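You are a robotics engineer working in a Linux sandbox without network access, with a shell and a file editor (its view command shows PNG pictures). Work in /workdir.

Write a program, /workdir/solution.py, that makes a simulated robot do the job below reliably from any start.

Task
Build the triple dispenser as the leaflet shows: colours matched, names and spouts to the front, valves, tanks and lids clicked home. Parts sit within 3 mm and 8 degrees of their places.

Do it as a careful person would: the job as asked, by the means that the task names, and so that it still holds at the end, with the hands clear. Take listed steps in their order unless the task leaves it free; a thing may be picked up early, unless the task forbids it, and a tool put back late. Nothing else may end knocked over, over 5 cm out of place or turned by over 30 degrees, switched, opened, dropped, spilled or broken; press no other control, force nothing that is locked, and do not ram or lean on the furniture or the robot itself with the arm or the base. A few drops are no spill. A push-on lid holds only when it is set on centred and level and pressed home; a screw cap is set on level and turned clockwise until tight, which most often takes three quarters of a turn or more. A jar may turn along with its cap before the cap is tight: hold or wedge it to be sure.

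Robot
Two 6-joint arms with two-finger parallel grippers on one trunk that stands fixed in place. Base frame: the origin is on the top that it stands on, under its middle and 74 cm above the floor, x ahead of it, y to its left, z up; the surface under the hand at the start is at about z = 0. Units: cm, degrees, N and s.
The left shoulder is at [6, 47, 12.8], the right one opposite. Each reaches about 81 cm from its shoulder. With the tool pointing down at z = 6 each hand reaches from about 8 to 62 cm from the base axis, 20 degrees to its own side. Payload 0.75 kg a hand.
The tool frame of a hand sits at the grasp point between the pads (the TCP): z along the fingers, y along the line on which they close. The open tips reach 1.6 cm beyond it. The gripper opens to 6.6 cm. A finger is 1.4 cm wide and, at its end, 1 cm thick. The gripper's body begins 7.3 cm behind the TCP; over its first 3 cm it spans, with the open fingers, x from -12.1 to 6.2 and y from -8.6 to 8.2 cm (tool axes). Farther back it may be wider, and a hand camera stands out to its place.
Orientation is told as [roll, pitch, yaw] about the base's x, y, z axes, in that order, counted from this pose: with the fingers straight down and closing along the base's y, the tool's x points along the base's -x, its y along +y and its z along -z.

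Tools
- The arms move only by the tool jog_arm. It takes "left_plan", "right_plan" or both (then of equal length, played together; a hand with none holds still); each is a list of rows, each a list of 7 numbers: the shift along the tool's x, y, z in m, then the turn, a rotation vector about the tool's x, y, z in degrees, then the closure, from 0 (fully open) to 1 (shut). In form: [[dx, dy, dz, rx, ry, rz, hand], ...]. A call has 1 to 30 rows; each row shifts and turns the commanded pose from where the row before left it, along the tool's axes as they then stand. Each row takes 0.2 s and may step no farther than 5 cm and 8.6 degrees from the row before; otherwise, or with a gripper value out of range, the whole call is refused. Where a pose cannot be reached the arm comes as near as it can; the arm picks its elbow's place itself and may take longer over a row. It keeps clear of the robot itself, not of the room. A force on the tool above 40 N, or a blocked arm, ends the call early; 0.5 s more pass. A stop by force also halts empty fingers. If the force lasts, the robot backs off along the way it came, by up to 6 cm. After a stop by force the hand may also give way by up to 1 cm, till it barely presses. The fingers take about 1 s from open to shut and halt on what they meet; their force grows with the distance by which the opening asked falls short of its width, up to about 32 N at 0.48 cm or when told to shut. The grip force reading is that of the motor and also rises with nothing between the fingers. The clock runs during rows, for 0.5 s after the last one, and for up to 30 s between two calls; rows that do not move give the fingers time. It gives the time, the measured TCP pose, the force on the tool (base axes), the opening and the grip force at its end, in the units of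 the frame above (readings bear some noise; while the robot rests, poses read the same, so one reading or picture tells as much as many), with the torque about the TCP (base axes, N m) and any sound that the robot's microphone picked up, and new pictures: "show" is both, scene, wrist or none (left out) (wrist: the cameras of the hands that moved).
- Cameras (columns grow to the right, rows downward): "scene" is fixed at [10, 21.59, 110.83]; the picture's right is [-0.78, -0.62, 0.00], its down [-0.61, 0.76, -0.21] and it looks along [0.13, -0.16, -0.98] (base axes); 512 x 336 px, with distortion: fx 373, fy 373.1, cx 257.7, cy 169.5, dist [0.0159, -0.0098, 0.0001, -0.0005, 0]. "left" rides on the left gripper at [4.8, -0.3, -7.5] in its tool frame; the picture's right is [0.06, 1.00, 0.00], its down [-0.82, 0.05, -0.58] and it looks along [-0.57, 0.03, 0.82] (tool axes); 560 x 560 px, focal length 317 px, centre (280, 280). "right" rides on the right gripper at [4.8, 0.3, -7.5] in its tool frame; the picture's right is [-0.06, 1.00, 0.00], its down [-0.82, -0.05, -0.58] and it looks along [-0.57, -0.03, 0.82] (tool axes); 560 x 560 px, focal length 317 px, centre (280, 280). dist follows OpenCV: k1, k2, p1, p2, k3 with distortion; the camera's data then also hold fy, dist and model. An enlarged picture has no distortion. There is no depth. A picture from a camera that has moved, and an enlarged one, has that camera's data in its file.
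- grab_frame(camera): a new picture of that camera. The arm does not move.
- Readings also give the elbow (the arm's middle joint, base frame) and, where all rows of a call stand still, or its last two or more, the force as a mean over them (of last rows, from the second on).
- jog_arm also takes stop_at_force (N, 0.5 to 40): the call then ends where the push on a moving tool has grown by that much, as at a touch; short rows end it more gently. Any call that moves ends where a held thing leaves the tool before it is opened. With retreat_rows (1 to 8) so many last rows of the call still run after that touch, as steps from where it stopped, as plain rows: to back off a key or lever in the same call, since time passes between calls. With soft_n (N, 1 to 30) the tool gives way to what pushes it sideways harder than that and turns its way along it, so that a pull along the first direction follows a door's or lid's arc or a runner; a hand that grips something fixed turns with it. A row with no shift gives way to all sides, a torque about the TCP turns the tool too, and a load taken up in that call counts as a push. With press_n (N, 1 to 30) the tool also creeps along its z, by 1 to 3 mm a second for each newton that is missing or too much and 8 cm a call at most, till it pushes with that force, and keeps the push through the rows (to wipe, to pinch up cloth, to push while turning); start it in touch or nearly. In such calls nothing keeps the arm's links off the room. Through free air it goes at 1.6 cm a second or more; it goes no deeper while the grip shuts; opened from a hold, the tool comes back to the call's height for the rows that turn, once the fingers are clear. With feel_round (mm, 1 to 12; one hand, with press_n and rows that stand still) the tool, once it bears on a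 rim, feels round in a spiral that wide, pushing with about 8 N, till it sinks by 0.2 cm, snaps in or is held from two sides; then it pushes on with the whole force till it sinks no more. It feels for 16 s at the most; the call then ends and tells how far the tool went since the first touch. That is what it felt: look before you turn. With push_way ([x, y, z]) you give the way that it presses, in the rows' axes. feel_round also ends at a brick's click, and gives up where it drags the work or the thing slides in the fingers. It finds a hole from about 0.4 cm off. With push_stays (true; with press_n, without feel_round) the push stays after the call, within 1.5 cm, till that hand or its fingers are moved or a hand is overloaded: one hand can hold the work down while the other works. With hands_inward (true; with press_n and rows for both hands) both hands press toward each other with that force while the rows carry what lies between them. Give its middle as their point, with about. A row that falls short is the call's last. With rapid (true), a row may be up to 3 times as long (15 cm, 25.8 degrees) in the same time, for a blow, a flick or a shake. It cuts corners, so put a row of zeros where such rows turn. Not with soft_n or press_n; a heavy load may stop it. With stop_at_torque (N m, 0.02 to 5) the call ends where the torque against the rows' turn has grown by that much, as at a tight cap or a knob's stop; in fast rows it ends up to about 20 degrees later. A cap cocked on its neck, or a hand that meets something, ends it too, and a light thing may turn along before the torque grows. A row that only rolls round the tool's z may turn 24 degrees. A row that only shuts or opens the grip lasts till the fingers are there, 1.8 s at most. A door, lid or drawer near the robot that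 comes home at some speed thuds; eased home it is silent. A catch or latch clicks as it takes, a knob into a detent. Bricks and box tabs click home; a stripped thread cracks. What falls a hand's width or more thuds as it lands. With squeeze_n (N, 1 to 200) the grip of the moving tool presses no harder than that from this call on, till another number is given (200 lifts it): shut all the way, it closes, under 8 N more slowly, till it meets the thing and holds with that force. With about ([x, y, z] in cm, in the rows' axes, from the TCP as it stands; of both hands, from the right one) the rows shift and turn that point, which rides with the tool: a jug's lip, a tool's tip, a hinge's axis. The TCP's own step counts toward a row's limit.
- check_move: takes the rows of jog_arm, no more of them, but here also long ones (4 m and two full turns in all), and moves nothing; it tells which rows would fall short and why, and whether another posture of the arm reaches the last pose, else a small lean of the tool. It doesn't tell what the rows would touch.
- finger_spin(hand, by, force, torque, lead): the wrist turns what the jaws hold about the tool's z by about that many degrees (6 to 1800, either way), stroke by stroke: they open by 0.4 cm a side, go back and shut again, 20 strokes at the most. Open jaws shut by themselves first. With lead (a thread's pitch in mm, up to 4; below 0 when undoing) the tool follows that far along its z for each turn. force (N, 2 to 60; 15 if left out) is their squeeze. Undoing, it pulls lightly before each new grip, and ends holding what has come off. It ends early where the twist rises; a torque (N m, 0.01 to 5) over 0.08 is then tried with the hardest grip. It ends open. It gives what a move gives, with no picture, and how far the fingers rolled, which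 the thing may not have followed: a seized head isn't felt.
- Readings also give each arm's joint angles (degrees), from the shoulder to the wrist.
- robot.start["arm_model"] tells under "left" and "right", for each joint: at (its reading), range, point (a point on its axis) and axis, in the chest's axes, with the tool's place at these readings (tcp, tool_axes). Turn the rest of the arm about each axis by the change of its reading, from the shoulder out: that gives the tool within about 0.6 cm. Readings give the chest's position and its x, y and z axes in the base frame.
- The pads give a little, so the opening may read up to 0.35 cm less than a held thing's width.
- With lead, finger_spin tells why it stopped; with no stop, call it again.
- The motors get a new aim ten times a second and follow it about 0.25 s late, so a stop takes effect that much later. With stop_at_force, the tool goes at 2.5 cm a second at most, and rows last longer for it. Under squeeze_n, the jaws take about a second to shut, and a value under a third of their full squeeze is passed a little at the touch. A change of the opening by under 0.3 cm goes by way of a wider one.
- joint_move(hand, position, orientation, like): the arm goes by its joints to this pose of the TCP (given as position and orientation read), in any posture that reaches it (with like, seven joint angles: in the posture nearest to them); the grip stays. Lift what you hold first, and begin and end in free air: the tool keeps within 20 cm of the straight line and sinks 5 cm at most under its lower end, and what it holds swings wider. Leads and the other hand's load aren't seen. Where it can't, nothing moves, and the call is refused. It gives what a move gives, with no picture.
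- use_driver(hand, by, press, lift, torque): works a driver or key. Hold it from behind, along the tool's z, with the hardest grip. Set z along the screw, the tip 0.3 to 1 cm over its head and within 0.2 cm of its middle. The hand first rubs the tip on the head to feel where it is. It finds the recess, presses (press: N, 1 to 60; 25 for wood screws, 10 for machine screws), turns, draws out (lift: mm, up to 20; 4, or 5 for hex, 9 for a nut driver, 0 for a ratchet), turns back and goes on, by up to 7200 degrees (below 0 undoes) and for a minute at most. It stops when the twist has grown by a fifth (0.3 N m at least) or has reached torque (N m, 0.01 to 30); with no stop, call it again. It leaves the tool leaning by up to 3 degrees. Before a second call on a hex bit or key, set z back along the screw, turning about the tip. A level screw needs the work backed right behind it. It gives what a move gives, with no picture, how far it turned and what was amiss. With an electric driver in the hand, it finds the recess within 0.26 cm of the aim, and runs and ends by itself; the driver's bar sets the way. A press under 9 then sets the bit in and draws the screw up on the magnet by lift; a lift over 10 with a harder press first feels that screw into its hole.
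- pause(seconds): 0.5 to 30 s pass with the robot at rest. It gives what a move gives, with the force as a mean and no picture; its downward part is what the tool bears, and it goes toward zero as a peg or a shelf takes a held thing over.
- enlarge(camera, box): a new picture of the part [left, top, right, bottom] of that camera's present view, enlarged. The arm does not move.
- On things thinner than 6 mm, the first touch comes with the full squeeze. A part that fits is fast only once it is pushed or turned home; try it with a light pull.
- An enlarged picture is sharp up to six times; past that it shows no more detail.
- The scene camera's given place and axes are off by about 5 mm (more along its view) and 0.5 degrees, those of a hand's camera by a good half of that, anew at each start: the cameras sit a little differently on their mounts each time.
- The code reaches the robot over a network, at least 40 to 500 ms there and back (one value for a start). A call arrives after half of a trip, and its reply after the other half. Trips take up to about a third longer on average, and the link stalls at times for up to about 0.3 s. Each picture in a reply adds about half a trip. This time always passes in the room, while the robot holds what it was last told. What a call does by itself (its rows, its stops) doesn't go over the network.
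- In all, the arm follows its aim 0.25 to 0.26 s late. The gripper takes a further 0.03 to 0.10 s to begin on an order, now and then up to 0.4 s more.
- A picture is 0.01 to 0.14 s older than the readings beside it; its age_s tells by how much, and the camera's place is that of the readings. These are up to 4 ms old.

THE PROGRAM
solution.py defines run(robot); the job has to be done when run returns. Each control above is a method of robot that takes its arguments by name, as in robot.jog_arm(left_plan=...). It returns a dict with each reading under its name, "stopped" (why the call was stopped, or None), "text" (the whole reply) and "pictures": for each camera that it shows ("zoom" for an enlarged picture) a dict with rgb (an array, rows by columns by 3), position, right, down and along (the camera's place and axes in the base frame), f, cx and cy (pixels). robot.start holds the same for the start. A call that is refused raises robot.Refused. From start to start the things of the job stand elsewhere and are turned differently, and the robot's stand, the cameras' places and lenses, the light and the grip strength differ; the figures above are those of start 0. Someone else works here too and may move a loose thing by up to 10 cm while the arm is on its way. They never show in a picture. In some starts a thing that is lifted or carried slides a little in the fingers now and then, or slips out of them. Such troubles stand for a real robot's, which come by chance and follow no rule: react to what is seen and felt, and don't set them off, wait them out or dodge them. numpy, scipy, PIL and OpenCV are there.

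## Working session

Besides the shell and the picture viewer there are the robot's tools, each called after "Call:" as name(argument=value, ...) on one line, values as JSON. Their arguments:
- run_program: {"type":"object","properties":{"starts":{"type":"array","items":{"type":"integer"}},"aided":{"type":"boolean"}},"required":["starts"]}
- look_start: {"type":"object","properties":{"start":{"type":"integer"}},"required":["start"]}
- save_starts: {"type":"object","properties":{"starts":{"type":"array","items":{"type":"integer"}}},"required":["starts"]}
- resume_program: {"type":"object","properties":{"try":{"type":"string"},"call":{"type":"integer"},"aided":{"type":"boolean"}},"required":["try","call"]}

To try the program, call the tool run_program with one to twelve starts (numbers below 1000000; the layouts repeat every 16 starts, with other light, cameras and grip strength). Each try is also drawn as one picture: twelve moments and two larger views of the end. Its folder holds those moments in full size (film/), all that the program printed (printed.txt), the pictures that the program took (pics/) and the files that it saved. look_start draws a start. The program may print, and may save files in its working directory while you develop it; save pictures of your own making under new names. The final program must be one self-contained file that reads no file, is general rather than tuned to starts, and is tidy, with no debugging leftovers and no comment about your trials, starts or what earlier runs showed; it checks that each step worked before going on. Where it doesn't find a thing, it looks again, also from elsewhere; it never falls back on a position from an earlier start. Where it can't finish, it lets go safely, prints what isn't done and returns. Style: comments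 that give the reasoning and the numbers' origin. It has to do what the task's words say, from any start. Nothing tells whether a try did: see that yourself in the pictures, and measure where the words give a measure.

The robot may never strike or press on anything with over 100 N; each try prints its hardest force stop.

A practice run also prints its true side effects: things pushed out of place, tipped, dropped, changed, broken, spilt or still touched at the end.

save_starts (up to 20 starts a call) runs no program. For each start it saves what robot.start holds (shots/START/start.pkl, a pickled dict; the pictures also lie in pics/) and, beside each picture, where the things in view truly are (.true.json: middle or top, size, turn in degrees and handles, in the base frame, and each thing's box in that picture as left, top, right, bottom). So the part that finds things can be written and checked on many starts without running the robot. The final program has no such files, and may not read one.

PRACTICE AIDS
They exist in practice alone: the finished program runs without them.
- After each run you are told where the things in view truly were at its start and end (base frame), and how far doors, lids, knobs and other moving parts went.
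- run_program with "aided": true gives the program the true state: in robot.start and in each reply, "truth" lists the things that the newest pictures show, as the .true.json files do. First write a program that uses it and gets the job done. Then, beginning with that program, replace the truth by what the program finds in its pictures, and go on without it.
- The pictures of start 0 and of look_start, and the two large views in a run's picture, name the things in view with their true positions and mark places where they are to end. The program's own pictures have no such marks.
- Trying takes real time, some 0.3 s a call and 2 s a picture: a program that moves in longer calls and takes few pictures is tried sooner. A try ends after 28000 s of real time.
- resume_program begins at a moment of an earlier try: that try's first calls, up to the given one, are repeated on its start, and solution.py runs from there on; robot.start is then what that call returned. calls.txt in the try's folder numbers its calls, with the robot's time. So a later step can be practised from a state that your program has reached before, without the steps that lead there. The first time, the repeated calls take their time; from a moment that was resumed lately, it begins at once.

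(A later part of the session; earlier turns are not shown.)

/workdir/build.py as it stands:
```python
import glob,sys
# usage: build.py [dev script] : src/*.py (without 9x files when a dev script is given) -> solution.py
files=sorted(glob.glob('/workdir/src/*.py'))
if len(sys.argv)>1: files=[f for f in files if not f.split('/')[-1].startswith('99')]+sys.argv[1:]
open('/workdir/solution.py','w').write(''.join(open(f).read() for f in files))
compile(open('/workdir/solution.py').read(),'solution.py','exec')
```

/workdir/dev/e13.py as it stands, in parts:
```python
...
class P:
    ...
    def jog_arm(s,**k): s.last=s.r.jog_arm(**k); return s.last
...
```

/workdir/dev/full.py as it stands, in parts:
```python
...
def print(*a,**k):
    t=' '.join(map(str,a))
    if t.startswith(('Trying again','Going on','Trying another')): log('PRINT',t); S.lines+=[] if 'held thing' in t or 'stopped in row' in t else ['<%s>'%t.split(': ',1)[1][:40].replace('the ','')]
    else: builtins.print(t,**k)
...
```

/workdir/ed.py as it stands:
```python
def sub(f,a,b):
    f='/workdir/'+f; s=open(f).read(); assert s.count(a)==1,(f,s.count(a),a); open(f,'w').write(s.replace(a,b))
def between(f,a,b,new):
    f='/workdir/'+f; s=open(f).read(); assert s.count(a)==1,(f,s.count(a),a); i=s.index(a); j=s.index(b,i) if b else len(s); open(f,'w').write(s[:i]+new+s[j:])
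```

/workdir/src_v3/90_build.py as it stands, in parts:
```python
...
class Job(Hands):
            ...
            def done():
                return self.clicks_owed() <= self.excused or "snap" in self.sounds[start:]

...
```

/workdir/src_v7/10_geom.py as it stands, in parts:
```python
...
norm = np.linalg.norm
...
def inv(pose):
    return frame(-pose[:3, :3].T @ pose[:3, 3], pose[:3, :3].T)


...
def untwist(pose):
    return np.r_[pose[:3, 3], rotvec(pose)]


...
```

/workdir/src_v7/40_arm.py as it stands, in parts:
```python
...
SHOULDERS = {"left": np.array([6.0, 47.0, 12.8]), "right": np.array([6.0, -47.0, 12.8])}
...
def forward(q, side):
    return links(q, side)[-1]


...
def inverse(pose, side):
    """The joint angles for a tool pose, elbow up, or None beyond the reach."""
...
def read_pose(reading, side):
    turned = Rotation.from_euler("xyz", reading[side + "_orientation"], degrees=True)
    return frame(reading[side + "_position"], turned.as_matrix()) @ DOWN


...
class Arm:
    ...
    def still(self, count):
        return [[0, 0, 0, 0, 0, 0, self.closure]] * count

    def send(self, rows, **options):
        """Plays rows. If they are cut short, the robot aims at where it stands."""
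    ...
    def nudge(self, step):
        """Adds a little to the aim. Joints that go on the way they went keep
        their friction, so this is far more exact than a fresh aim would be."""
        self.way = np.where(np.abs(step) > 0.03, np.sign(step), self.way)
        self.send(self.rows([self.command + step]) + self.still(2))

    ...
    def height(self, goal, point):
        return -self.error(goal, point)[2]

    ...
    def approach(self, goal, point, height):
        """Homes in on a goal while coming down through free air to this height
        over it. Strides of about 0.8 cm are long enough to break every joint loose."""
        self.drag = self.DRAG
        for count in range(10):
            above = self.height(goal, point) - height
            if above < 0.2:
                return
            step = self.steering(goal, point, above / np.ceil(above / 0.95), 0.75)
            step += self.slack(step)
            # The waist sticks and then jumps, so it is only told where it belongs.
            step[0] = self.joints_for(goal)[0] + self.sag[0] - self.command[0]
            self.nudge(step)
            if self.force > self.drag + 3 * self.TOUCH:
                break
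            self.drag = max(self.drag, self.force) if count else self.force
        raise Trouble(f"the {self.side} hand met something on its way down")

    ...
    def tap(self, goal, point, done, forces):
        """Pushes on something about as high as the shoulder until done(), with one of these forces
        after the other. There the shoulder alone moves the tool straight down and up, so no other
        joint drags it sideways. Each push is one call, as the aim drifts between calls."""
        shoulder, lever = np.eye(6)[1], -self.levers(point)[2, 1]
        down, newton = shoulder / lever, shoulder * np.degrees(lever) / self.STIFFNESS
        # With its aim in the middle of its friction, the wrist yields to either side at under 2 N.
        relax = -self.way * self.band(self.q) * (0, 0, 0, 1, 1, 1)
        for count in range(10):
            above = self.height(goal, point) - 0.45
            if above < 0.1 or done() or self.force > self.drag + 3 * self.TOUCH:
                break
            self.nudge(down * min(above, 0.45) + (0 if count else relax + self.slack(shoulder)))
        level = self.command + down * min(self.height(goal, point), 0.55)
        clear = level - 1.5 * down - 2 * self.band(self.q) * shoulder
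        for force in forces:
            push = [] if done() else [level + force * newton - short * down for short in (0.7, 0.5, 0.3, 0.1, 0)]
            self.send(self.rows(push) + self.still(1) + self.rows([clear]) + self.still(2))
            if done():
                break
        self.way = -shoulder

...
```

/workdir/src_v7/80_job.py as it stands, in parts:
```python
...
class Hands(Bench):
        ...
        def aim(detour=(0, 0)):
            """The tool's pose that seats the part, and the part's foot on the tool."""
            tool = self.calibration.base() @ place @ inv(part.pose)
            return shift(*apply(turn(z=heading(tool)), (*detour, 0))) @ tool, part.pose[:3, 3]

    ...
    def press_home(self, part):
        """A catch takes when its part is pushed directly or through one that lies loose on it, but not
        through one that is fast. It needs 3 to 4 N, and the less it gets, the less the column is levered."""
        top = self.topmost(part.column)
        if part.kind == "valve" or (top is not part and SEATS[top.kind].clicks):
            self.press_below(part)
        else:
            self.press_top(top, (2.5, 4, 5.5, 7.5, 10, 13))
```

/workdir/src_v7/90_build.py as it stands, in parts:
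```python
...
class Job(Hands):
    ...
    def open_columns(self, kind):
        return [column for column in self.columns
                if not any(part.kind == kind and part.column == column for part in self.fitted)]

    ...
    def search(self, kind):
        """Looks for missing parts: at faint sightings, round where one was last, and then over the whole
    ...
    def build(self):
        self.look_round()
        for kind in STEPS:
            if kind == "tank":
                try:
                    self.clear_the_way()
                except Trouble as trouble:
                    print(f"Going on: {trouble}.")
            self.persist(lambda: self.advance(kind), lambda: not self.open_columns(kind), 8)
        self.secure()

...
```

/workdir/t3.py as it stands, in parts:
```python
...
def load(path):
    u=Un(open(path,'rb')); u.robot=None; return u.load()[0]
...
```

```bash
cd /workdir && cat > ps.py <<'E'
import re,glob,sys,numpy as np,pickle
rows=[]
num=lambda s:np.array([float(x) for x in re.findall(r'-?\d+\.\d+',s)])
for f in sorted(sum((glob.glob('runs/%s_*/detail.txt'%r) for r in sys.argv[1:]),[])):
    L=open(f).read().split('\n')
    for i,l in enumerate(L):
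        if l.startswith(' = press_top') and ('tank' in l or 'lid' in l):
            d=dict(f=f,kind=l.split()[3],col=l.split()[2],pushes=[],heard=[],nudges=[])
            seat=[x for x in L[max(0,i-6):i] if 'seated' in x]
            if seat: d['seat']=num(seat[-1].split('[')[1])
            intap=False
            for m in L[i+1:]:
                if m.startswith((' = ','SECURED','==','PRINT')) or 'seated' in m: break
                if m.startswith('  over'): d['side'],d['tilt'],d['q']=m.split()[1],int(m.split()[2]),num(m.split('[')[1])
                if m.startswith('  tap'): intap=True
                if 'HEARD' in m: d['heard'].append((len(d['pushes']),m.split('HEARD ')[1].rsplit(' c',1)[0],intap))
                if m.startswith('    push'): d['pushes'].append(num(m.split('[')[1]))
                elif intap and m.startswith('    c'): d['nudges'].append((num(m.split('[')[1]),num(m.split('[')[2])))
            s=' '.join(h[1] for h in d['heard'])
            if 'snap' in s and 'q' in d:
                d['pop']='pop' in s; d['n']=[h[0] for h in d['heard'] if 'snap' in h[1]][0]; d['same']=any('snap, pop' in h[1] for h in d['heard']); rows.append(d)
pickle.dump(rows,open('ps.pkl','wb'))
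def by(name,key):
    g={}
    for d in rows:
        try: g.setdefault(key(d),[]).append(d['pop'])
        except Exception: pass
    print(name,' | '.join('%s: %d/%d'%(k,sum(v),len(v)) for k,v in sorted(g.items())))
by('kind',lambda d:d['kind']); by('same',lambda d:d['same'])
by('push',lambda d:(d['kind'],d['n'])); by('side',lambda d:(d['kind'],d['side'])); by('tilt',lambda d:(d['kind'],abs(d['tilt'])))
by('elbow',lambda d:(d['kind'],int(d['q'][2]//15*15))); by('col',lambda d:(d['kind'],d['col']))
by('q6',lambda d:(d['kind'],int(abs(d['q'][5])//30*30)))
by('height',lambda d:(d['kind'],round(d['nudges'][-1][0][2]/.15)*15))
by('lat',lambda d:(d['kind'],int(np.hypot(*d['nudges'][-1][0][:2])/.07)*7))
by('dlat',lambda d:(d['kind'],int(np.hypot(*(d['pushes'][d['n']]-d['nudges'][-1][0])[:2])/.05)*5))
by('Flat',lambda d:(d['kind'],int(np.hypot(*d['nudges'][-1][1][:2])/1)))
by('seatz',lambda d:(d['kind'],round(d['seat'][2]/.1)))
E
python3 ps.py 043 046 050 051 052 057 058; D=runs/058_start206/detail.txt; grep -A19 -m1 'press_top orange tank' $D | cut -c1-140;  grep -A17 -m1 'press_top blue lid' $D | cut -c1-140
```

```text
kind lid: 27/143 | tank: 41/158
same False: 0/233 | True: 68/68
push ('lid', 0): 13/76 | ('lid', 1): 7/42 | ('lid', 2): 3/13 | ('lid', 3): 4/12 | ('tank', 0): 27/106 | ('tank', 1): 10/35 | ('tank', 2): 2/12 | ('tank', 3): 1/4 | ('tank', 4): 1/1
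side ('lid', 'left'): 16/95 | ('lid', 'right'): 11/48 | ('tank', 'left'): 41/156 | ('tank', 'right'): 0/2
tilt ('lid', 0): 18/101 | ('lid', 8): 0/1 | ('lid', 16): 0/3 | ('lid', 24): 8/37 | ('lid', 32): 1/1 | ('tank', 0): 27/117 | ('tank', 8): 0/1 | ('tank', 16): 14/37 | ('tank', 24): 0/1 | ('tank', 32): 0/2
elbow ('lid', 30): 0/2 | ('lid', 45): 17/84 | ('lid', 60): 0/1 | ('lid', 75): 7/44 | ('lid', 90): 3/12 | ('tank', 45): 19/61 | ('tank', 60): 9/33 | ('tank', 75): 10/49 | ('tank', 90): 3/15
col ('lid', 'blue'): 9/47 | ('lid', 'green'): 6/47 | ('lid', 'orange'): 12/49 | ('tank', 'blue'): 10/53 | ('tank', 'green'): 15/53 | ('tank', 'orange'): 16/52
q6 ('lid', 0): 27/143 | ('tank', 0): 41/158
height ('lid', 0): 0/2 | ('lid', 15): 3/11 | ('lid', 30): 5/31 | ('lid', 45): 14/78 | ('lid', 60): 5/21 | ('tank', 15): 5/16 | ('tank', 30): 9/41 | ('tank', 45): 22/86 | ('tank', 60): 5/15
lat ('lid', 0): 8/47 | ('lid', 7): 13/47 | ('lid', 14): 3/23 | ('lid', 21): 2/8 | ('lid', 28): 0/6 | ('lid', 35): 0/6 | ('lid', 42): 1/4 | ('lid', 56): 0/1 | ('lid', 63): 0/1 | ('tank', 0): 10/35 | ('tank', 7): 18/69 | ('tank', 14): 6/33 | ('tank', 21): 3/10 | ('tank', 28): 1/7 | ('tank', 35): 2/3 | ('tank', 63): 1/1
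dlat ('lid', 0): 0/5 | ('lid', 5): 6/16 | ('lid', 10): 2/25 | ('lid', 15): 5/40 | ('lid', 20): 10/34 | ('lid', 25): 2/15 | ('lid', 30): 1/2 | ('lid', 35): 0/5 | ('lid', 40): 1/1 | ('tank', 0): 5/14 | ('tank', 5): 12/43 | ('tank', 10): 11/54 | ('tank', 15): 7/27 | ('tank', 20): 5/15 | ('tank', 25): 1/3 | ('tank', 30): 0/2
Flat ('lid', 0): 8/40 | ('lid', 1): 12/43 | ('lid', 2): 2/27 | ('lid', 3): 1/9 | ('lid', 4): 0/6 | ('lid', 5): 2/7 | ('lid', 6): 0/3 | ('lid', 7): 1/5 | ('lid', 8): 0/2 | ('lid', 9): 1/1 | ('tank', 0): 12/39 | ('tank', 1): 12/44 | ('tank', 2): 8/30 | ('tank', 3): 3/12 | ('tank', 4): 4/11 | ('tank', 5): 0/9 | ('tank', 6): 2/9 | ('tank', 7): 0/4
seatz ('lid', 0): 5/35 | ('lid', 1): 17/81 | ('tank', 0): 32/112 | ('tank', 1): 3/19
 = press_top orange tank c445
      fit 127 base True c447 105 0.93 [-0.04 -0.05  0.02 -0.21  0.24 -0.04] [0.04 0.02 0.03]
  over left -16 [-54.93  29.82  53.80  -3.28  81.56   3.91]
  approach (1.6,) from [-0.07 -0.29  3.76  0.10 -0.08 -0.10]
    c448 [ 0.01 -0.08  3.05  0.08 -0.02 -0.20] F [ 5.80 -8.30  2.40] step [-0.04 -0.36  1.90  0.43 -1.29]
    c449 [ 0.03 -0.01  2.26  0.12 -0.11  0.07] F [ 6.20 -8.00  2.40] step [-0.00 -0.26  1.81  0.07 -1.52]
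    c450 [-0.01  0.05  1.72  0.03 -0.16  0.02] F [ 5.30 -7.80  1.90] step [-0.00 -0.15  1.50 -0.04 -1.37]
  tap
    c451 [0.03 0.28 1.25 0.72 0.04 0.37] F [ 0.90 -1.50  2.00] step [0.00 2.78 0.00 0.14 0.26]
    c452 [0.02 0.28 0.58 1.35 0.54 0.35] F [-0.60  1.10  1.50] step [0.00 0.47 0.00 0.00 0.00]
    c453 [0.03 0.28 0.54 1.35 0.54 0.35] F [-0.40  0.40  1.00] step [0.00 0.14 0.00 0.00 0.00]
   HEARD snap, pop c454
    push c454 [ 0.08  0.35  1.78  0.56 -0.28  0.35]
 = press_below orange valve c455
      fit 128 base True c457 194 0.91 [ 0.01 -0.11  0.01 -0.46  0.09  0.26] [0.03 0.02 0.01]
  over left -40 [-69.74  26.76  70.96  37.51  72.87 -80.38]
      fit 129 base True c459 320 0.90 [-0.14 -0.03 -0.08 -0.34  0.67  0.37] [0.02 0.01 0.01]
  approach (0.9,) from [-0.06  0.12  2.87  0.09  0.23  0.36]
    c460 [0.01 0.10 2.38 0.01 0.10 0.14] F [ 0.20 -0.80  2.10] step [-0.07  0.59  0.39  0.51 -0.86]
    c461 [0.05 0.01 1.78 0.07 0.03 0.29] F [ 0.20 -0.90  2.30] step [-0.00  0.64  0.38  0.33 -0.83]
 = press_top blue lid c671
      fit 198 base True c673 177 0.85 [ 0.03  0.01  0.02  0.04 -0.05 -0.01] [0.01 0.02 0.05]
  over left 0 [-42.26  11.87  77.93  -2.10  91.25  -3.18]
  approach (1.6,) from [-0.09 -0.23  3.30 -0.10  0.06 -0.11]
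    c674 [-0.09 -0.07  2.34  0.56  0.47 -0.12] F [ 0.90 -0.50  2.40] step [-0.06 -0.01  2.63  0.45 -1.45]
    c675 [-0.15 -0.03  1.53  0.62  0.55 -0.18] F [ 0.80 -0.90  2.40] step [-0.00  0.01  1.41  0.23 -1.50]
  tap
    c676 [-0.01  0.04  1.07  1.17  0.88 -0.19] F [ 0.80 -0.60  2.00] step [ 0.00  0.62  0.00 -0.14  0.26]
    c677 [-0.06 -0.01  0.56  1.53  1.48 -0.19] F [-0.10 -0.30  1.10] step [0.00 0.62 0.00 0.00 0.00]
    c678 [-0.08  0.02  0.51  1.60  1.56 -0.19] F [ 1.00 -1.20  1.90] step [0.00 0.16 0.00 0.00 0.00]
   HEARD snap, pop c679
    push c679 [-0.20  0.15  1.51  0.84  0.63 -0.28]
 = press_below blue valve c680
      fit 199 base True c682 211 0.89 [ 0.06  0.10 -0.02 -0.04  0.16  0.06] [0.03 0.01 0.02]
  over left -32 [-56.15  -2.33 105.45  28.33  63.02 -68.34]
      fit 200 base True c684 308 0.91 [-0.10 -0.00 -0.14 -0.07  0.70 -0.33] [0.02 0.01 0.01]
  approach (0.9,) from [ 0.04 -0.13  3.33  0.15  0.05  0.43]
    c685 [ 0.00 -0.09  2.52  0.05  0.02  0.11] F [ 0.40 -1.10  2.40] step [ 0.13  0.63  1.06  1.24 -1.43]
```

```bash
cd /workdir && cat > dev/push.py <<'E'


import json
def run(robot):
    P=json.load(open('/workdir/push.json')); side=P['side']
    q=inverse(read_pose(robot.start,side),side); closure=1-P['open']/6.6
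    tool=forward(q,side); r=norm((tool[:3,3]-SHOULDERS[side])[:2]); down=np.eye(6)[1]*np.degrees(1/r)
    at=0.0; out=[]
    for call in P['calls']:
        poses=[forward(q+down*d,side) for d in [at]+call]; at=call[-1]
        ch=[untwist(inv(a)@b) for a,b in zip(poses,poses[1:])]
        rep=robot.jog_arm(**{side+'_plan':[[*(c[:3]/100).tolist(),*c[3:].tolist(),closure] for c in ch]})
        d=np.round(np.array(rep[side+'_position'])-tool[:3,3],2)
        out.append('%.2f z%.2f F%s %s'%(at,d[2],rep.get(side+'_mean force') or rep[side+'_contact_force'],rep.get('heard') or ''))
        if P.get('stop') and 'pop' in (rep.get('heard') or ''): break
    print('r %.0f'%r,' | '.join(out))
E
python3 build.py dev/push.py; cat > pj.py <<'E'
import sys,json
json.dump(dict(side=sys.argv[1],open=float(sys.argv[2]),calls=eval(sys.argv[3]),stop=1),open('/workdir/push.json','w'))
E
python3 pj.py left 3.8 "[[d]*3 for d in (.2,.35,.5,.6,.7,.8,.9,1.0,1.1)]+[[-2.5]*3]"; python3 - <<'E'
import pickle,re
for d in pickle.load(open('/workdir/ps.pkl','rb')):
    if d['pop'] and '058' in d['f'] and d['n']==0:
        L=open('/workdir/'+d['f']).read(); i=L.index('press_top %s %s'%(d['col'],d['kind'])); c=re.search(r'snap, pop c(\d+)',L[i:]).group(1)
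        print(d['f'].split('/')[1],d['kind'],d['side'],d['tilt'],'call',int(c)-1,'h',d['nudges'][-1][0][2])
E
```

```text
058_start202 tank left -16 call 438 h 0.32
058_start204 tank left 0 call 434 h 0.5
058_start205 tank left 0 call 411 h 0.47
058_start206 tank left -16 call 453 h 0.54
058_start206 lid right -24 call 605 h 0.54
058_start206 lid left 0 call 678 h 0.51
058_start207 tank left 0 call 501 h 0.54
058_start207 lid left 0 call 635 h 0.52
058_start208 tank left 0 call 414 h 0.54
058_start208 tank left -16 call 464 h 0.54
058_start211 tank left 0 call 442 h 0.4
058_start212 tank left 0 call 386 h 0.36
```

Call:
resume_program(try="058_start206", call=453)

```text
start 206: the program ran to its end; ended at 701 s after 5 calls; force stops 0; side effects: triple tank gel is still touched; picture: runs/059_start206/film.png
truly, at the start (base frame, cm): name plate middle [15.1, -24.1, 1.2], turned -147.0 degrees; rubber seal middle [40.6, 28.3, 0.5], turned -116.0 degrees; strainer middle [46.2, 16.9, 1.5], turned 22.0 degrees; name plate middle [42.3, -16.9, 1.2], turned 66.0 degrees; rubber seal middle [11.9, 35.0, 0.5], turned -78.0 degrees; strainer middle [57.7, -28.2, 1.5], turned -150.0 degrees; name plate middle [44.9, 2.1, 1.2], turned -71.0 degrees; rubber seal middle [58.1, 47.8, 0.5], turned 65.0 degrees; strainer middle [19.5, -5.0, 1.5], turned -97.0 degrees; dosing valve middle [25.8, 50.2, 2.6], turned -136.0 degrees; dispenser tank middle [42.0, 37.5, 4.0], turned -177.0 degrees; tank lid middle [43.5, -36.8, 1.2], turned 82.0 degrees; dosing valve middle [24.8, 27.8, 2.6], turned -59.0 degrees; dispenser tank middle [46.9, 47.7, 4.0], turned -87.0 degrees; tank lid middle [35.2, -13.8, 1.2], turned 34.0 degrees; dosing valve middle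 [30.8, 38.3, 2.6], turned -82.0 degrees
truly, at the end (base frame, cm): name plate middle [27.3, 18.5, 1.8], turned -90.0 degrees; rubber seal middle [36.5, 10.0, 6.9], turned -116.0 degrees; strainer middle [46.2, 16.9, 1.5], turned 22.0 degrees; name plate middle [27.3, 9.9, 1.8], turned -90.0 degrees; strainer middle [57.7, -28.2, 1.5], turned -150.0 degrees; name plate middle [27.3, 1.5, 1.8], turned -90.0 degrees; rubber seal middle [36.5, 18.5, 6.9], turned 103.0 degrees; strainer middle [19.5, -5.0, 1.5], turned -97.0 degrees; dispenser tank middle [36.5, 18.5, 10.5], turned 165.0 degrees; tank lid middle [43.5, -36.8, 1.2], turned 82.0 degrees; dispenser tank middle [36.5, 10.0, 10.5], turned -148.0 degrees; tank lid middle [35.2, -13.8, 1.2], turned 34.0 degrees; dosing valve middle [35.2, 1.5, 5.4], turned -90.0 degrees; dispenser tank middle [36.5, 1.5, 10.4], turned -141.0 degrees; tank lid middle [38.5, -26.4, 1.2], turned 139.0 degrees; dispenser leaflet middle [66.9, 19.8, 13.3], turned -91.0 degrees
r 55 0.20 z-0.30 F[-3.05, 4.25, -1.13]  | 0.35 z-0.37 F[-3.27, 4.94, -0.29]  | 0.50 z-0.38 F[-0.96, 1.15, 2.61]  | 0.60 z-0.47 F[-4.65, 6.22, 1.36] snap | 0.70 z-0.49 F[-0.89, 1.14, 3.83] pop
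```

```bash
cd /workdir && python3 pj.py left 3.8 "[[d]*3 for d in (.2,.35,.5,.6,.6,.4,0,-.5,-1,-1.5,-2,-2.5,-3.5)]"
```

```text
(no output)
```

Call:
resume_program(try="058_start206", call=453)

```text
start 206: the program ran to its end; ended at 701 s after 5 calls; force stops 0; side effects: triple tank gel is still touched; picture: runs/060_start206/film.png
truly, at the start (base frame, cm): name plate middle [15.1, -24.1, 1.2], turned -147.0 degrees; rubber seal middle [40.6, 28.3, 0.5], turned -116.0 degrees; strainer middle [46.2, 16.9, 1.5], turned 22.0 degrees; name plate middle [42.3, -16.9, 1.2], turned 66.0 degrees; rubber seal middle [11.9, 35.0, 0.5], turned -78.0 degrees; strainer middle [57.7, -28.2, 1.5], turned -150.0 degrees; name plate middle [44.9, 2.1, 1.2], turned -71.0 degrees; rubber seal middle [58.1, 47.8, 0.5], turned 65.0 degrees; strainer middle [19.5, -5.0, 1.5], turned -97.0 degrees; dosing valve middle [25.8, 50.2, 2.6], turned -136.0 degrees; dispenser tank middle [42.0, 37.5, 4.0], turned -177.0 degrees; tank lid middle [43.5, -36.8, 1.2], turned 82.0 degrees; dosing valve middle [24.8, 27.8, 2.6], turned -59.0 degrees; dispenser tank middle [46.9, 47.7, 4.0], turned -87.0 degrees; tank lid middle [35.2, -13.8, 1.2], turned 34.0 degrees; dosing valve middle [30.8, 38.3, 2.6], turned -82.0 degrees
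truly, at the end (base frame, cm): name plate middle [27.3, 18.5, 1.8], turned -90.0 degrees; strainer middle [46.2, 16.9, 1.5], turned 22.0 degrees; name plate middle [27.3, 9.9, 1.8], turned -90.0 degrees; strainer middle [57.7, -28.2, 1.5], turned -150.0 degrees; name plate middle [27.3, 1.5, 1.8], turned -90.0 degrees; strainer middle [19.5, -5.0, 1.5], turned -97.0 degrees; dispenser tank middle [36.5, 18.5, 10.5], turned 165.0 degrees; tank lid middle [43.5, -36.8, 1.2], turned 82.0 degrees; dosing valve middle [35.2, 10.0, 5.4], turned -90.0 degrees; dispenser tank middle [36.5, 10.0, 10.5], turned -148.0 degrees; tank lid middle [35.2, -13.8, 1.2], turned 34.0 degrees; dosing valve middle [35.2, 1.5, 5.4], turned -90.0 degrees; dispenser tank middle [36.5, 1.5, 10.4], turned -141.0 degrees; tank lid middle [38.5, -26.4, 1.2], turned 139.0 degrees; dispenser leaflet middle [66.9, 19.8, 13.3], turned -91.0 degrees
r 55 0.20 z-0.30 F[-3.06, 4.26, -1.13]  | 0.35 z-0.37 F[-3.2, 4.83, -0.27]  | 0.50 z-0.38 F[-0.99, 1.19, 2.58]  | 0.60 z-0.47 F[-4.58, 6.11, 1.4] snap | 0.60 z-0.48 F[-4.82, 6.69, 0.69] pop
```

```bash
cd /workdir && python3 pj.py left 3.8 "[[d-.6,d,-3.3,-3.3,-3.3] for d in (.7,.85,1.0,1.15,1.3,1.5,1.7)]"; sed -i "s/        if P.get('stop') and 'pop' in (rep.get('heard') or ''): break/        if P.get('stop') and 'pop' in (rep.get('heard') or ''): break\n        if 'snap' in (rep.get('heard') or '') and at<-1: out.append(str(robot.pause(seconds=2).get('heard'))); break/; s/%(at,d\[2\]/%(max(call),d[2]/" dev/push.py; python3 build.py dev/push.py
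```

```text
(no output)
```

Call:
resume_program(try="058_start206", call=453)

```text
start 206: the program ran to its end; ended at 702 s after 4 calls; force stops 0; side effects: none; picture: runs/061_start206/film.png
truly, at the start (base frame, cm): name plate middle [15.1, -24.1, 1.2], turned -147.0 degrees; rubber seal middle [40.6, 28.3, 0.5], turned -116.0 degrees; strainer middle [46.2, 16.9, 1.5], turned 22.0 degrees; name plate middle [42.3, -16.9, 1.2], turned 66.0 degrees; rubber seal middle [11.9, 35.0, 0.5], turned -78.0 degrees; strainer middle [57.7, -28.2, 1.5], turned -150.0 degrees; name plate middle [44.9, 2.1, 1.2], turned -71.0 degrees; rubber seal middle [58.1, 47.8, 0.5], turned 65.0 degrees; strainer middle [19.5, -5.0, 1.5], turned -97.0 degrees; dosing valve middle [25.8, 50.2, 2.6], turned -136.0 degrees; dispenser tank middle [42.0, 37.5, 4.0], turned -177.0 degrees; tank lid middle [43.5, -36.8, 1.2], turned 82.0 degrees; dosing valve middle [24.8, 27.8, 2.6], turned -59.0 degrees; dispenser tank middle [46.9, 47.7, 4.0], turned -87.0 degrees; tank lid middle [35.2, -13.8, 1.2], turned 34.0 degrees; dosing valve middle [30.8, 38.3, 2.6], turned -82.0 degrees
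truly, at the end (base frame, cm): name plate middle [27.3, 18.5, 1.8], turned -90.0 degrees; strainer middle [46.2, 16.9, 1.5], turned 22.0 degrees; name plate middle [27.3, 9.9, 1.8], turned -90.0 degrees; strainer middle [57.7, -28.2, 1.5], turned -150.0 degrees; name plate middle [27.3, 1.5, 1.8], turned -90.0 degrees; strainer middle [19.5, -5.0, 1.5], turned -97.0 degrees; dispenser tank middle [36.5, 18.5, 10.5], turned 165.0 degrees; tank lid middle [43.5, -36.8, 1.2], turned 82.0 degrees; dosing valve middle [35.2, 10.0, 5.4], turned -90.0 degrees; dispenser tank middle [36.5, 10.0, 10.5], turned -148.0 degrees; tank lid middle [35.2, -13.8, 1.2], turned 34.0 degrees; dosing valve middle [35.2, 1.5, 5.4], turned -90.0 degrees; dispenser tank middle [36.5, 1.5, 10.4], turned -141.0 degrees; tank lid middle [38.5, -26.4, 1.2], turned 139.0 degrees; dispenser leaflet middle [66.9, 19.8, 13.3], turned -91.0 degrees
r 55 0.70 z1.20 F[3.87, -5.44, 0.77]  | 0.85 z1.25 F[2.25, -2.77, -1.14]  | 1.00 z1.33 F[3.63, -5.5, 0.68] snap | None
```

```bash
cd /workdir && python3 pj.py left 3.8 "[[0,0,d,d-4.4,d-4.4,d-4.4] for d in (.8,1.0,1.2,1.4,1.6,1.8,2.0,2.3,2.6)]"
```

```text
(no output)
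```

Call:
resume_program(try="058_start206", call=453)

```text
start 206: the program ran to its end; ended at 701 s after 3 calls; force stops 0; side effects: none; picture: runs/062_start206/film.png
truly, at the start (base frame, cm): name plate middle [15.1, -24.1, 1.2], turned -147.0 degrees; rubber seal middle [40.6, 28.3, 0.5], turned -116.0 degrees; strainer middle [46.2, 16.9, 1.5], turned 22.0 degrees; name plate middle [42.3, -16.9, 1.2], turned 66.0 degrees; rubber seal middle [11.9, 35.0, 0.5], turned -78.0 degrees; strainer middle [57.7, -28.2, 1.5], turned -150.0 degrees; name plate middle [44.9, 2.1, 1.2], turned -71.0 degrees; rubber seal middle [58.1, 47.8, 0.5], turned 65.0 degrees; strainer middle [19.5, -5.0, 1.5], turned -97.0 degrees; dosing valve middle [25.8, 50.2, 2.6], turned -136.0 degrees; dispenser tank middle [42.0, 37.5, 4.0], turned -177.0 degrees; tank lid middle [43.5, -36.8, 1.2], turned 82.0 degrees; dosing valve middle [24.8, 27.8, 2.6], turned -59.0 degrees; dispenser tank middle [46.9, 47.7, 4.0], turned -87.0 degrees; tank lid middle [35.2, -13.8, 1.2], turned 34.0 degrees; dosing valve middle [30.8, 38.3, 2.6], turned -82.0 degrees
truly, at the end (base frame, cm): name plate middle [27.3, 18.5, 1.8], turned -90.0 degrees; strainer middle [46.2, 16.9, 1.5], turned 22.0 degrees; name plate middle [27.3, 9.9, 1.8], turned -90.0 degrees; strainer middle [57.7, -28.2, 1.5], turned -150.0 degrees; name plate middle [27.3, 1.5, 1.8], turned -90.0 degrees; strainer middle [19.5, -5.0, 1.5], turned -97.0 degrees; dispenser tank middle [36.5, 18.5, 10.5], turned 165.0 degrees; tank lid middle [43.5, -36.8, 1.2], turned 82.0 degrees; dosing valve middle [35.2, 10.0, 5.4], turned -90.0 degrees; dispenser tank middle [36.5, 10.0, 10.5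], turned -148.0 degrees; tank lid middle [35.2, -13.8, 1.2], turned 34.0 degrees; dosing valve middle [35.2, 1.5, 5.4], turned -90.0 degrees; dispenser tank middle [36.5, 1.5, 10.4], turned -141.0 degrees; tank lid middle [38.5, -26.4, 1.2], turned 139.0 degrees; dispenser leaflet middle [66.9, 19.8, 13.3], turned -91.0 degrees
r 55 0.80 z0.91 F[0.25, -0.42, -2.61]  | 1.00 z1.16 F[1.41, -1.71, -1.78] snap | None
```

```bash
cd /workdir && python3 pj.py left 0 "[[0,0,d,d-4.4,d-4.4,d-4.4] for d in (.7,.85,1.0,1.15,1.3,1.5,1.7,1.9,2.1)]"
```

```text
(no output)
```

Call:
resume_program(try="058_start206", call=678)

```text
start 206: the program ran to its end; ended at 1081 s after 3 calls; force stops 0; side effects: none; picture: runs/063_start206/film.png
truly, at the start (base frame, cm): name plate middle [15.1, -24.1, 1.2], turned -147.0 degrees; rubber seal middle [40.6, 28.3, 0.5], turned -116.0 degrees; strainer middle [46.2, 16.9, 1.5], turned 22.0 degrees; name plate middle [42.3, -16.9, 1.2], turned 66.0 degrees; rubber seal middle [11.9, 35.0, 0.5], turned -78.0 degrees; strainer middle [57.7, -28.2, 1.5], turned -150.0 degrees; name plate middle [44.9, 2.1, 1.2], turned -71.0 degrees; rubber seal middle [58.1, 47.8, 0.5], turned 65.0 degrees; strainer middle [19.5, -5.0, 1.5], turned -97.0 degrees; dosing valve middle [25.8, 50.2, 2.6], turned -136.0 degrees; dispenser tank middle [42.0, 37.5, 4.0], turned -177.0 degrees; tank lid middle [43.5, -36.8, 1.2], turned 82.0 degrees; dosing valve middle [24.8, 27.8, 2.6], turned -59.0 degrees; dispenser tank middle [46.9, 47.7, 4.0], turned -87.0 degrees; tank lid middle [35.2, -13.8, 1.2], turned 34.0 degrees; dosing valve middle [30.8, 38.3, 2.6], turned -82.0 degrees
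truly, at the end (base frame, cm): name plate middle [27.3, 18.5, 1.8], turned -90.0 degrees; strainer middle [36.5, 10.0, 14.2], turned -75.0 degrees; name plate middle [27.3, 9.9, 1.8], turned -90.0 degrees; strainer middle [36.5, 1.4, 14.1], turned -105.0 degrees; name plate middle [27.3, 1.5, 1.8], turned -90.0 degrees; dosing valve middle [35.2, 18.5, 5.4], turned -90.0 degrees; dispenser tank middle [36.5, 18.5, 10.4], turned 165.0 degrees; tank lid middle [36.5, 18.5, 14.9], turned 172.0 degrees; dosing valve middle [35.2, 10.0, 5.4], turned -90.0 degrees; dispenser tank middle [36.5, 10.0, 10.5], turned -148.0 degrees; tank lid middle [35.2, -13.8, 1.2], turned 34.0 degrees; dosing valve middle [35.2, 1.5, 5.4], turned -90.0 degrees; dispenser tank middle [36.5, 1.5, 10.4], turned -141.0 degrees; tank lid middle [36.5, 1.5, 14.8], turned 117.0 degrees; dispenser leaflet middle [66.9, 19.8, 13.3], turned -91.0 degrees
r 42 0.70 z2.32 F[0.3, 0.41, -2.85]  | 0.85 z2.18 F[4.32, -4.17, 1.5] snap | None
```

```bash
cd /workdir && cat > e.py <<'E'
from ed import *
between('src/40_arm.py','''        """Pushes on something about as high''','''        shoulder, lever =''','''        """Taps on something about as high as the shoulder until done(), with one of these forces after
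        the other. There the shoulder alone moves the tool straight down and up, so no other joint drags it
        sideways. A stroke is brief, since a finger that stays on a part as its catch takes levers the column."""
''')
between('src/40_arm.py','''        level = self.command + down * min''','''        self.way = -shoulder''','''        # The arm falls about 0.15 cm short of so brief an aim. The way back is as long as one row allows.
        hover, back = self.command, shoulder * min(4.3 / lever, 7.5)
        level = hover + down * (min(self.height(goal, point), 0.55) + 0.15)
        for force in forces:
            stroke = [] if done() else [hover, hover, level + force * newton, level + force * newton - back]
            self.send(self.rows([*stroke, level - back]) + self.still(2))
            if done():
                break
''')
sub('src/40_arm.py','''        if self.force > self.drag + 3 * self.TOUCH:
            self.nudge((''','''        if self.force > self.drag + 4 * self.TOUCH:
            self.nudge((''')
sub('src/80_job.py','(2.5, 4, 5.5, 7.5, 10, 13)','(2.5, 4, 5.5, 7.5, 10, 13, 16)')
sub('src/90_build.py','self.open_columns(kind), 8)','self.open_columns(kind), 10)')
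E
python3 e.py && ./mk.sh && sed -n '/def tap/,/def grip/p' src/40_arm.py
```

```text
CRASH KeyError('zoom')

owed 0 cpu 13
    def tap(self, goal, point, done, forces):
        """Taps on something about as high as the shoulder until done(), with one of these forces after
        the other. There the shoulder alone moves the tool straight down and up, so no other joint drags it
        sideways. A stroke is brief, since a finger that stays on a part as its catch takes levers the column."""
        shoulder, lever = np.eye(6)[1], -self.levers(point)[2, 1]
        down, newton = shoulder / lever, shoulder * np.degrees(lever) / self.STIFFNESS
        # With its aim in the middle of its friction, the wrist yields to either side at under 2 N.
        relax = -self.way * self.band(self.q) * (0, 0, 0, 1, 1, 1)
        for count in range(10):
            above = self.height(goal, point) - 0.45
            if above < 0.1 or done() or self.force > self.drag + 3 * self.TOUCH:
                break
            self.nudge(down * min(above, 0.45) + (0 if count else relax + self.slack(shoulder)))
        # The arm falls about 0.15 cm short of so brief an aim. The way back is as long as one row allows.
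        hover, back = self.command, shoulder * min(4.3 / lever, 7.5)
        level = hover + down * (min(self.height(goal, point), 0.55) + 0.15)
        for force in forces:
            stroke = [] if done() else [hover, hover, level + force * newton, level + force * newton - back]
            self.send(self.rows([*stroke, level - back]) + self.still(2))
            if done():
                break
        self.way = -shoulder

    def grip(self, opening, squeeze=200):
```

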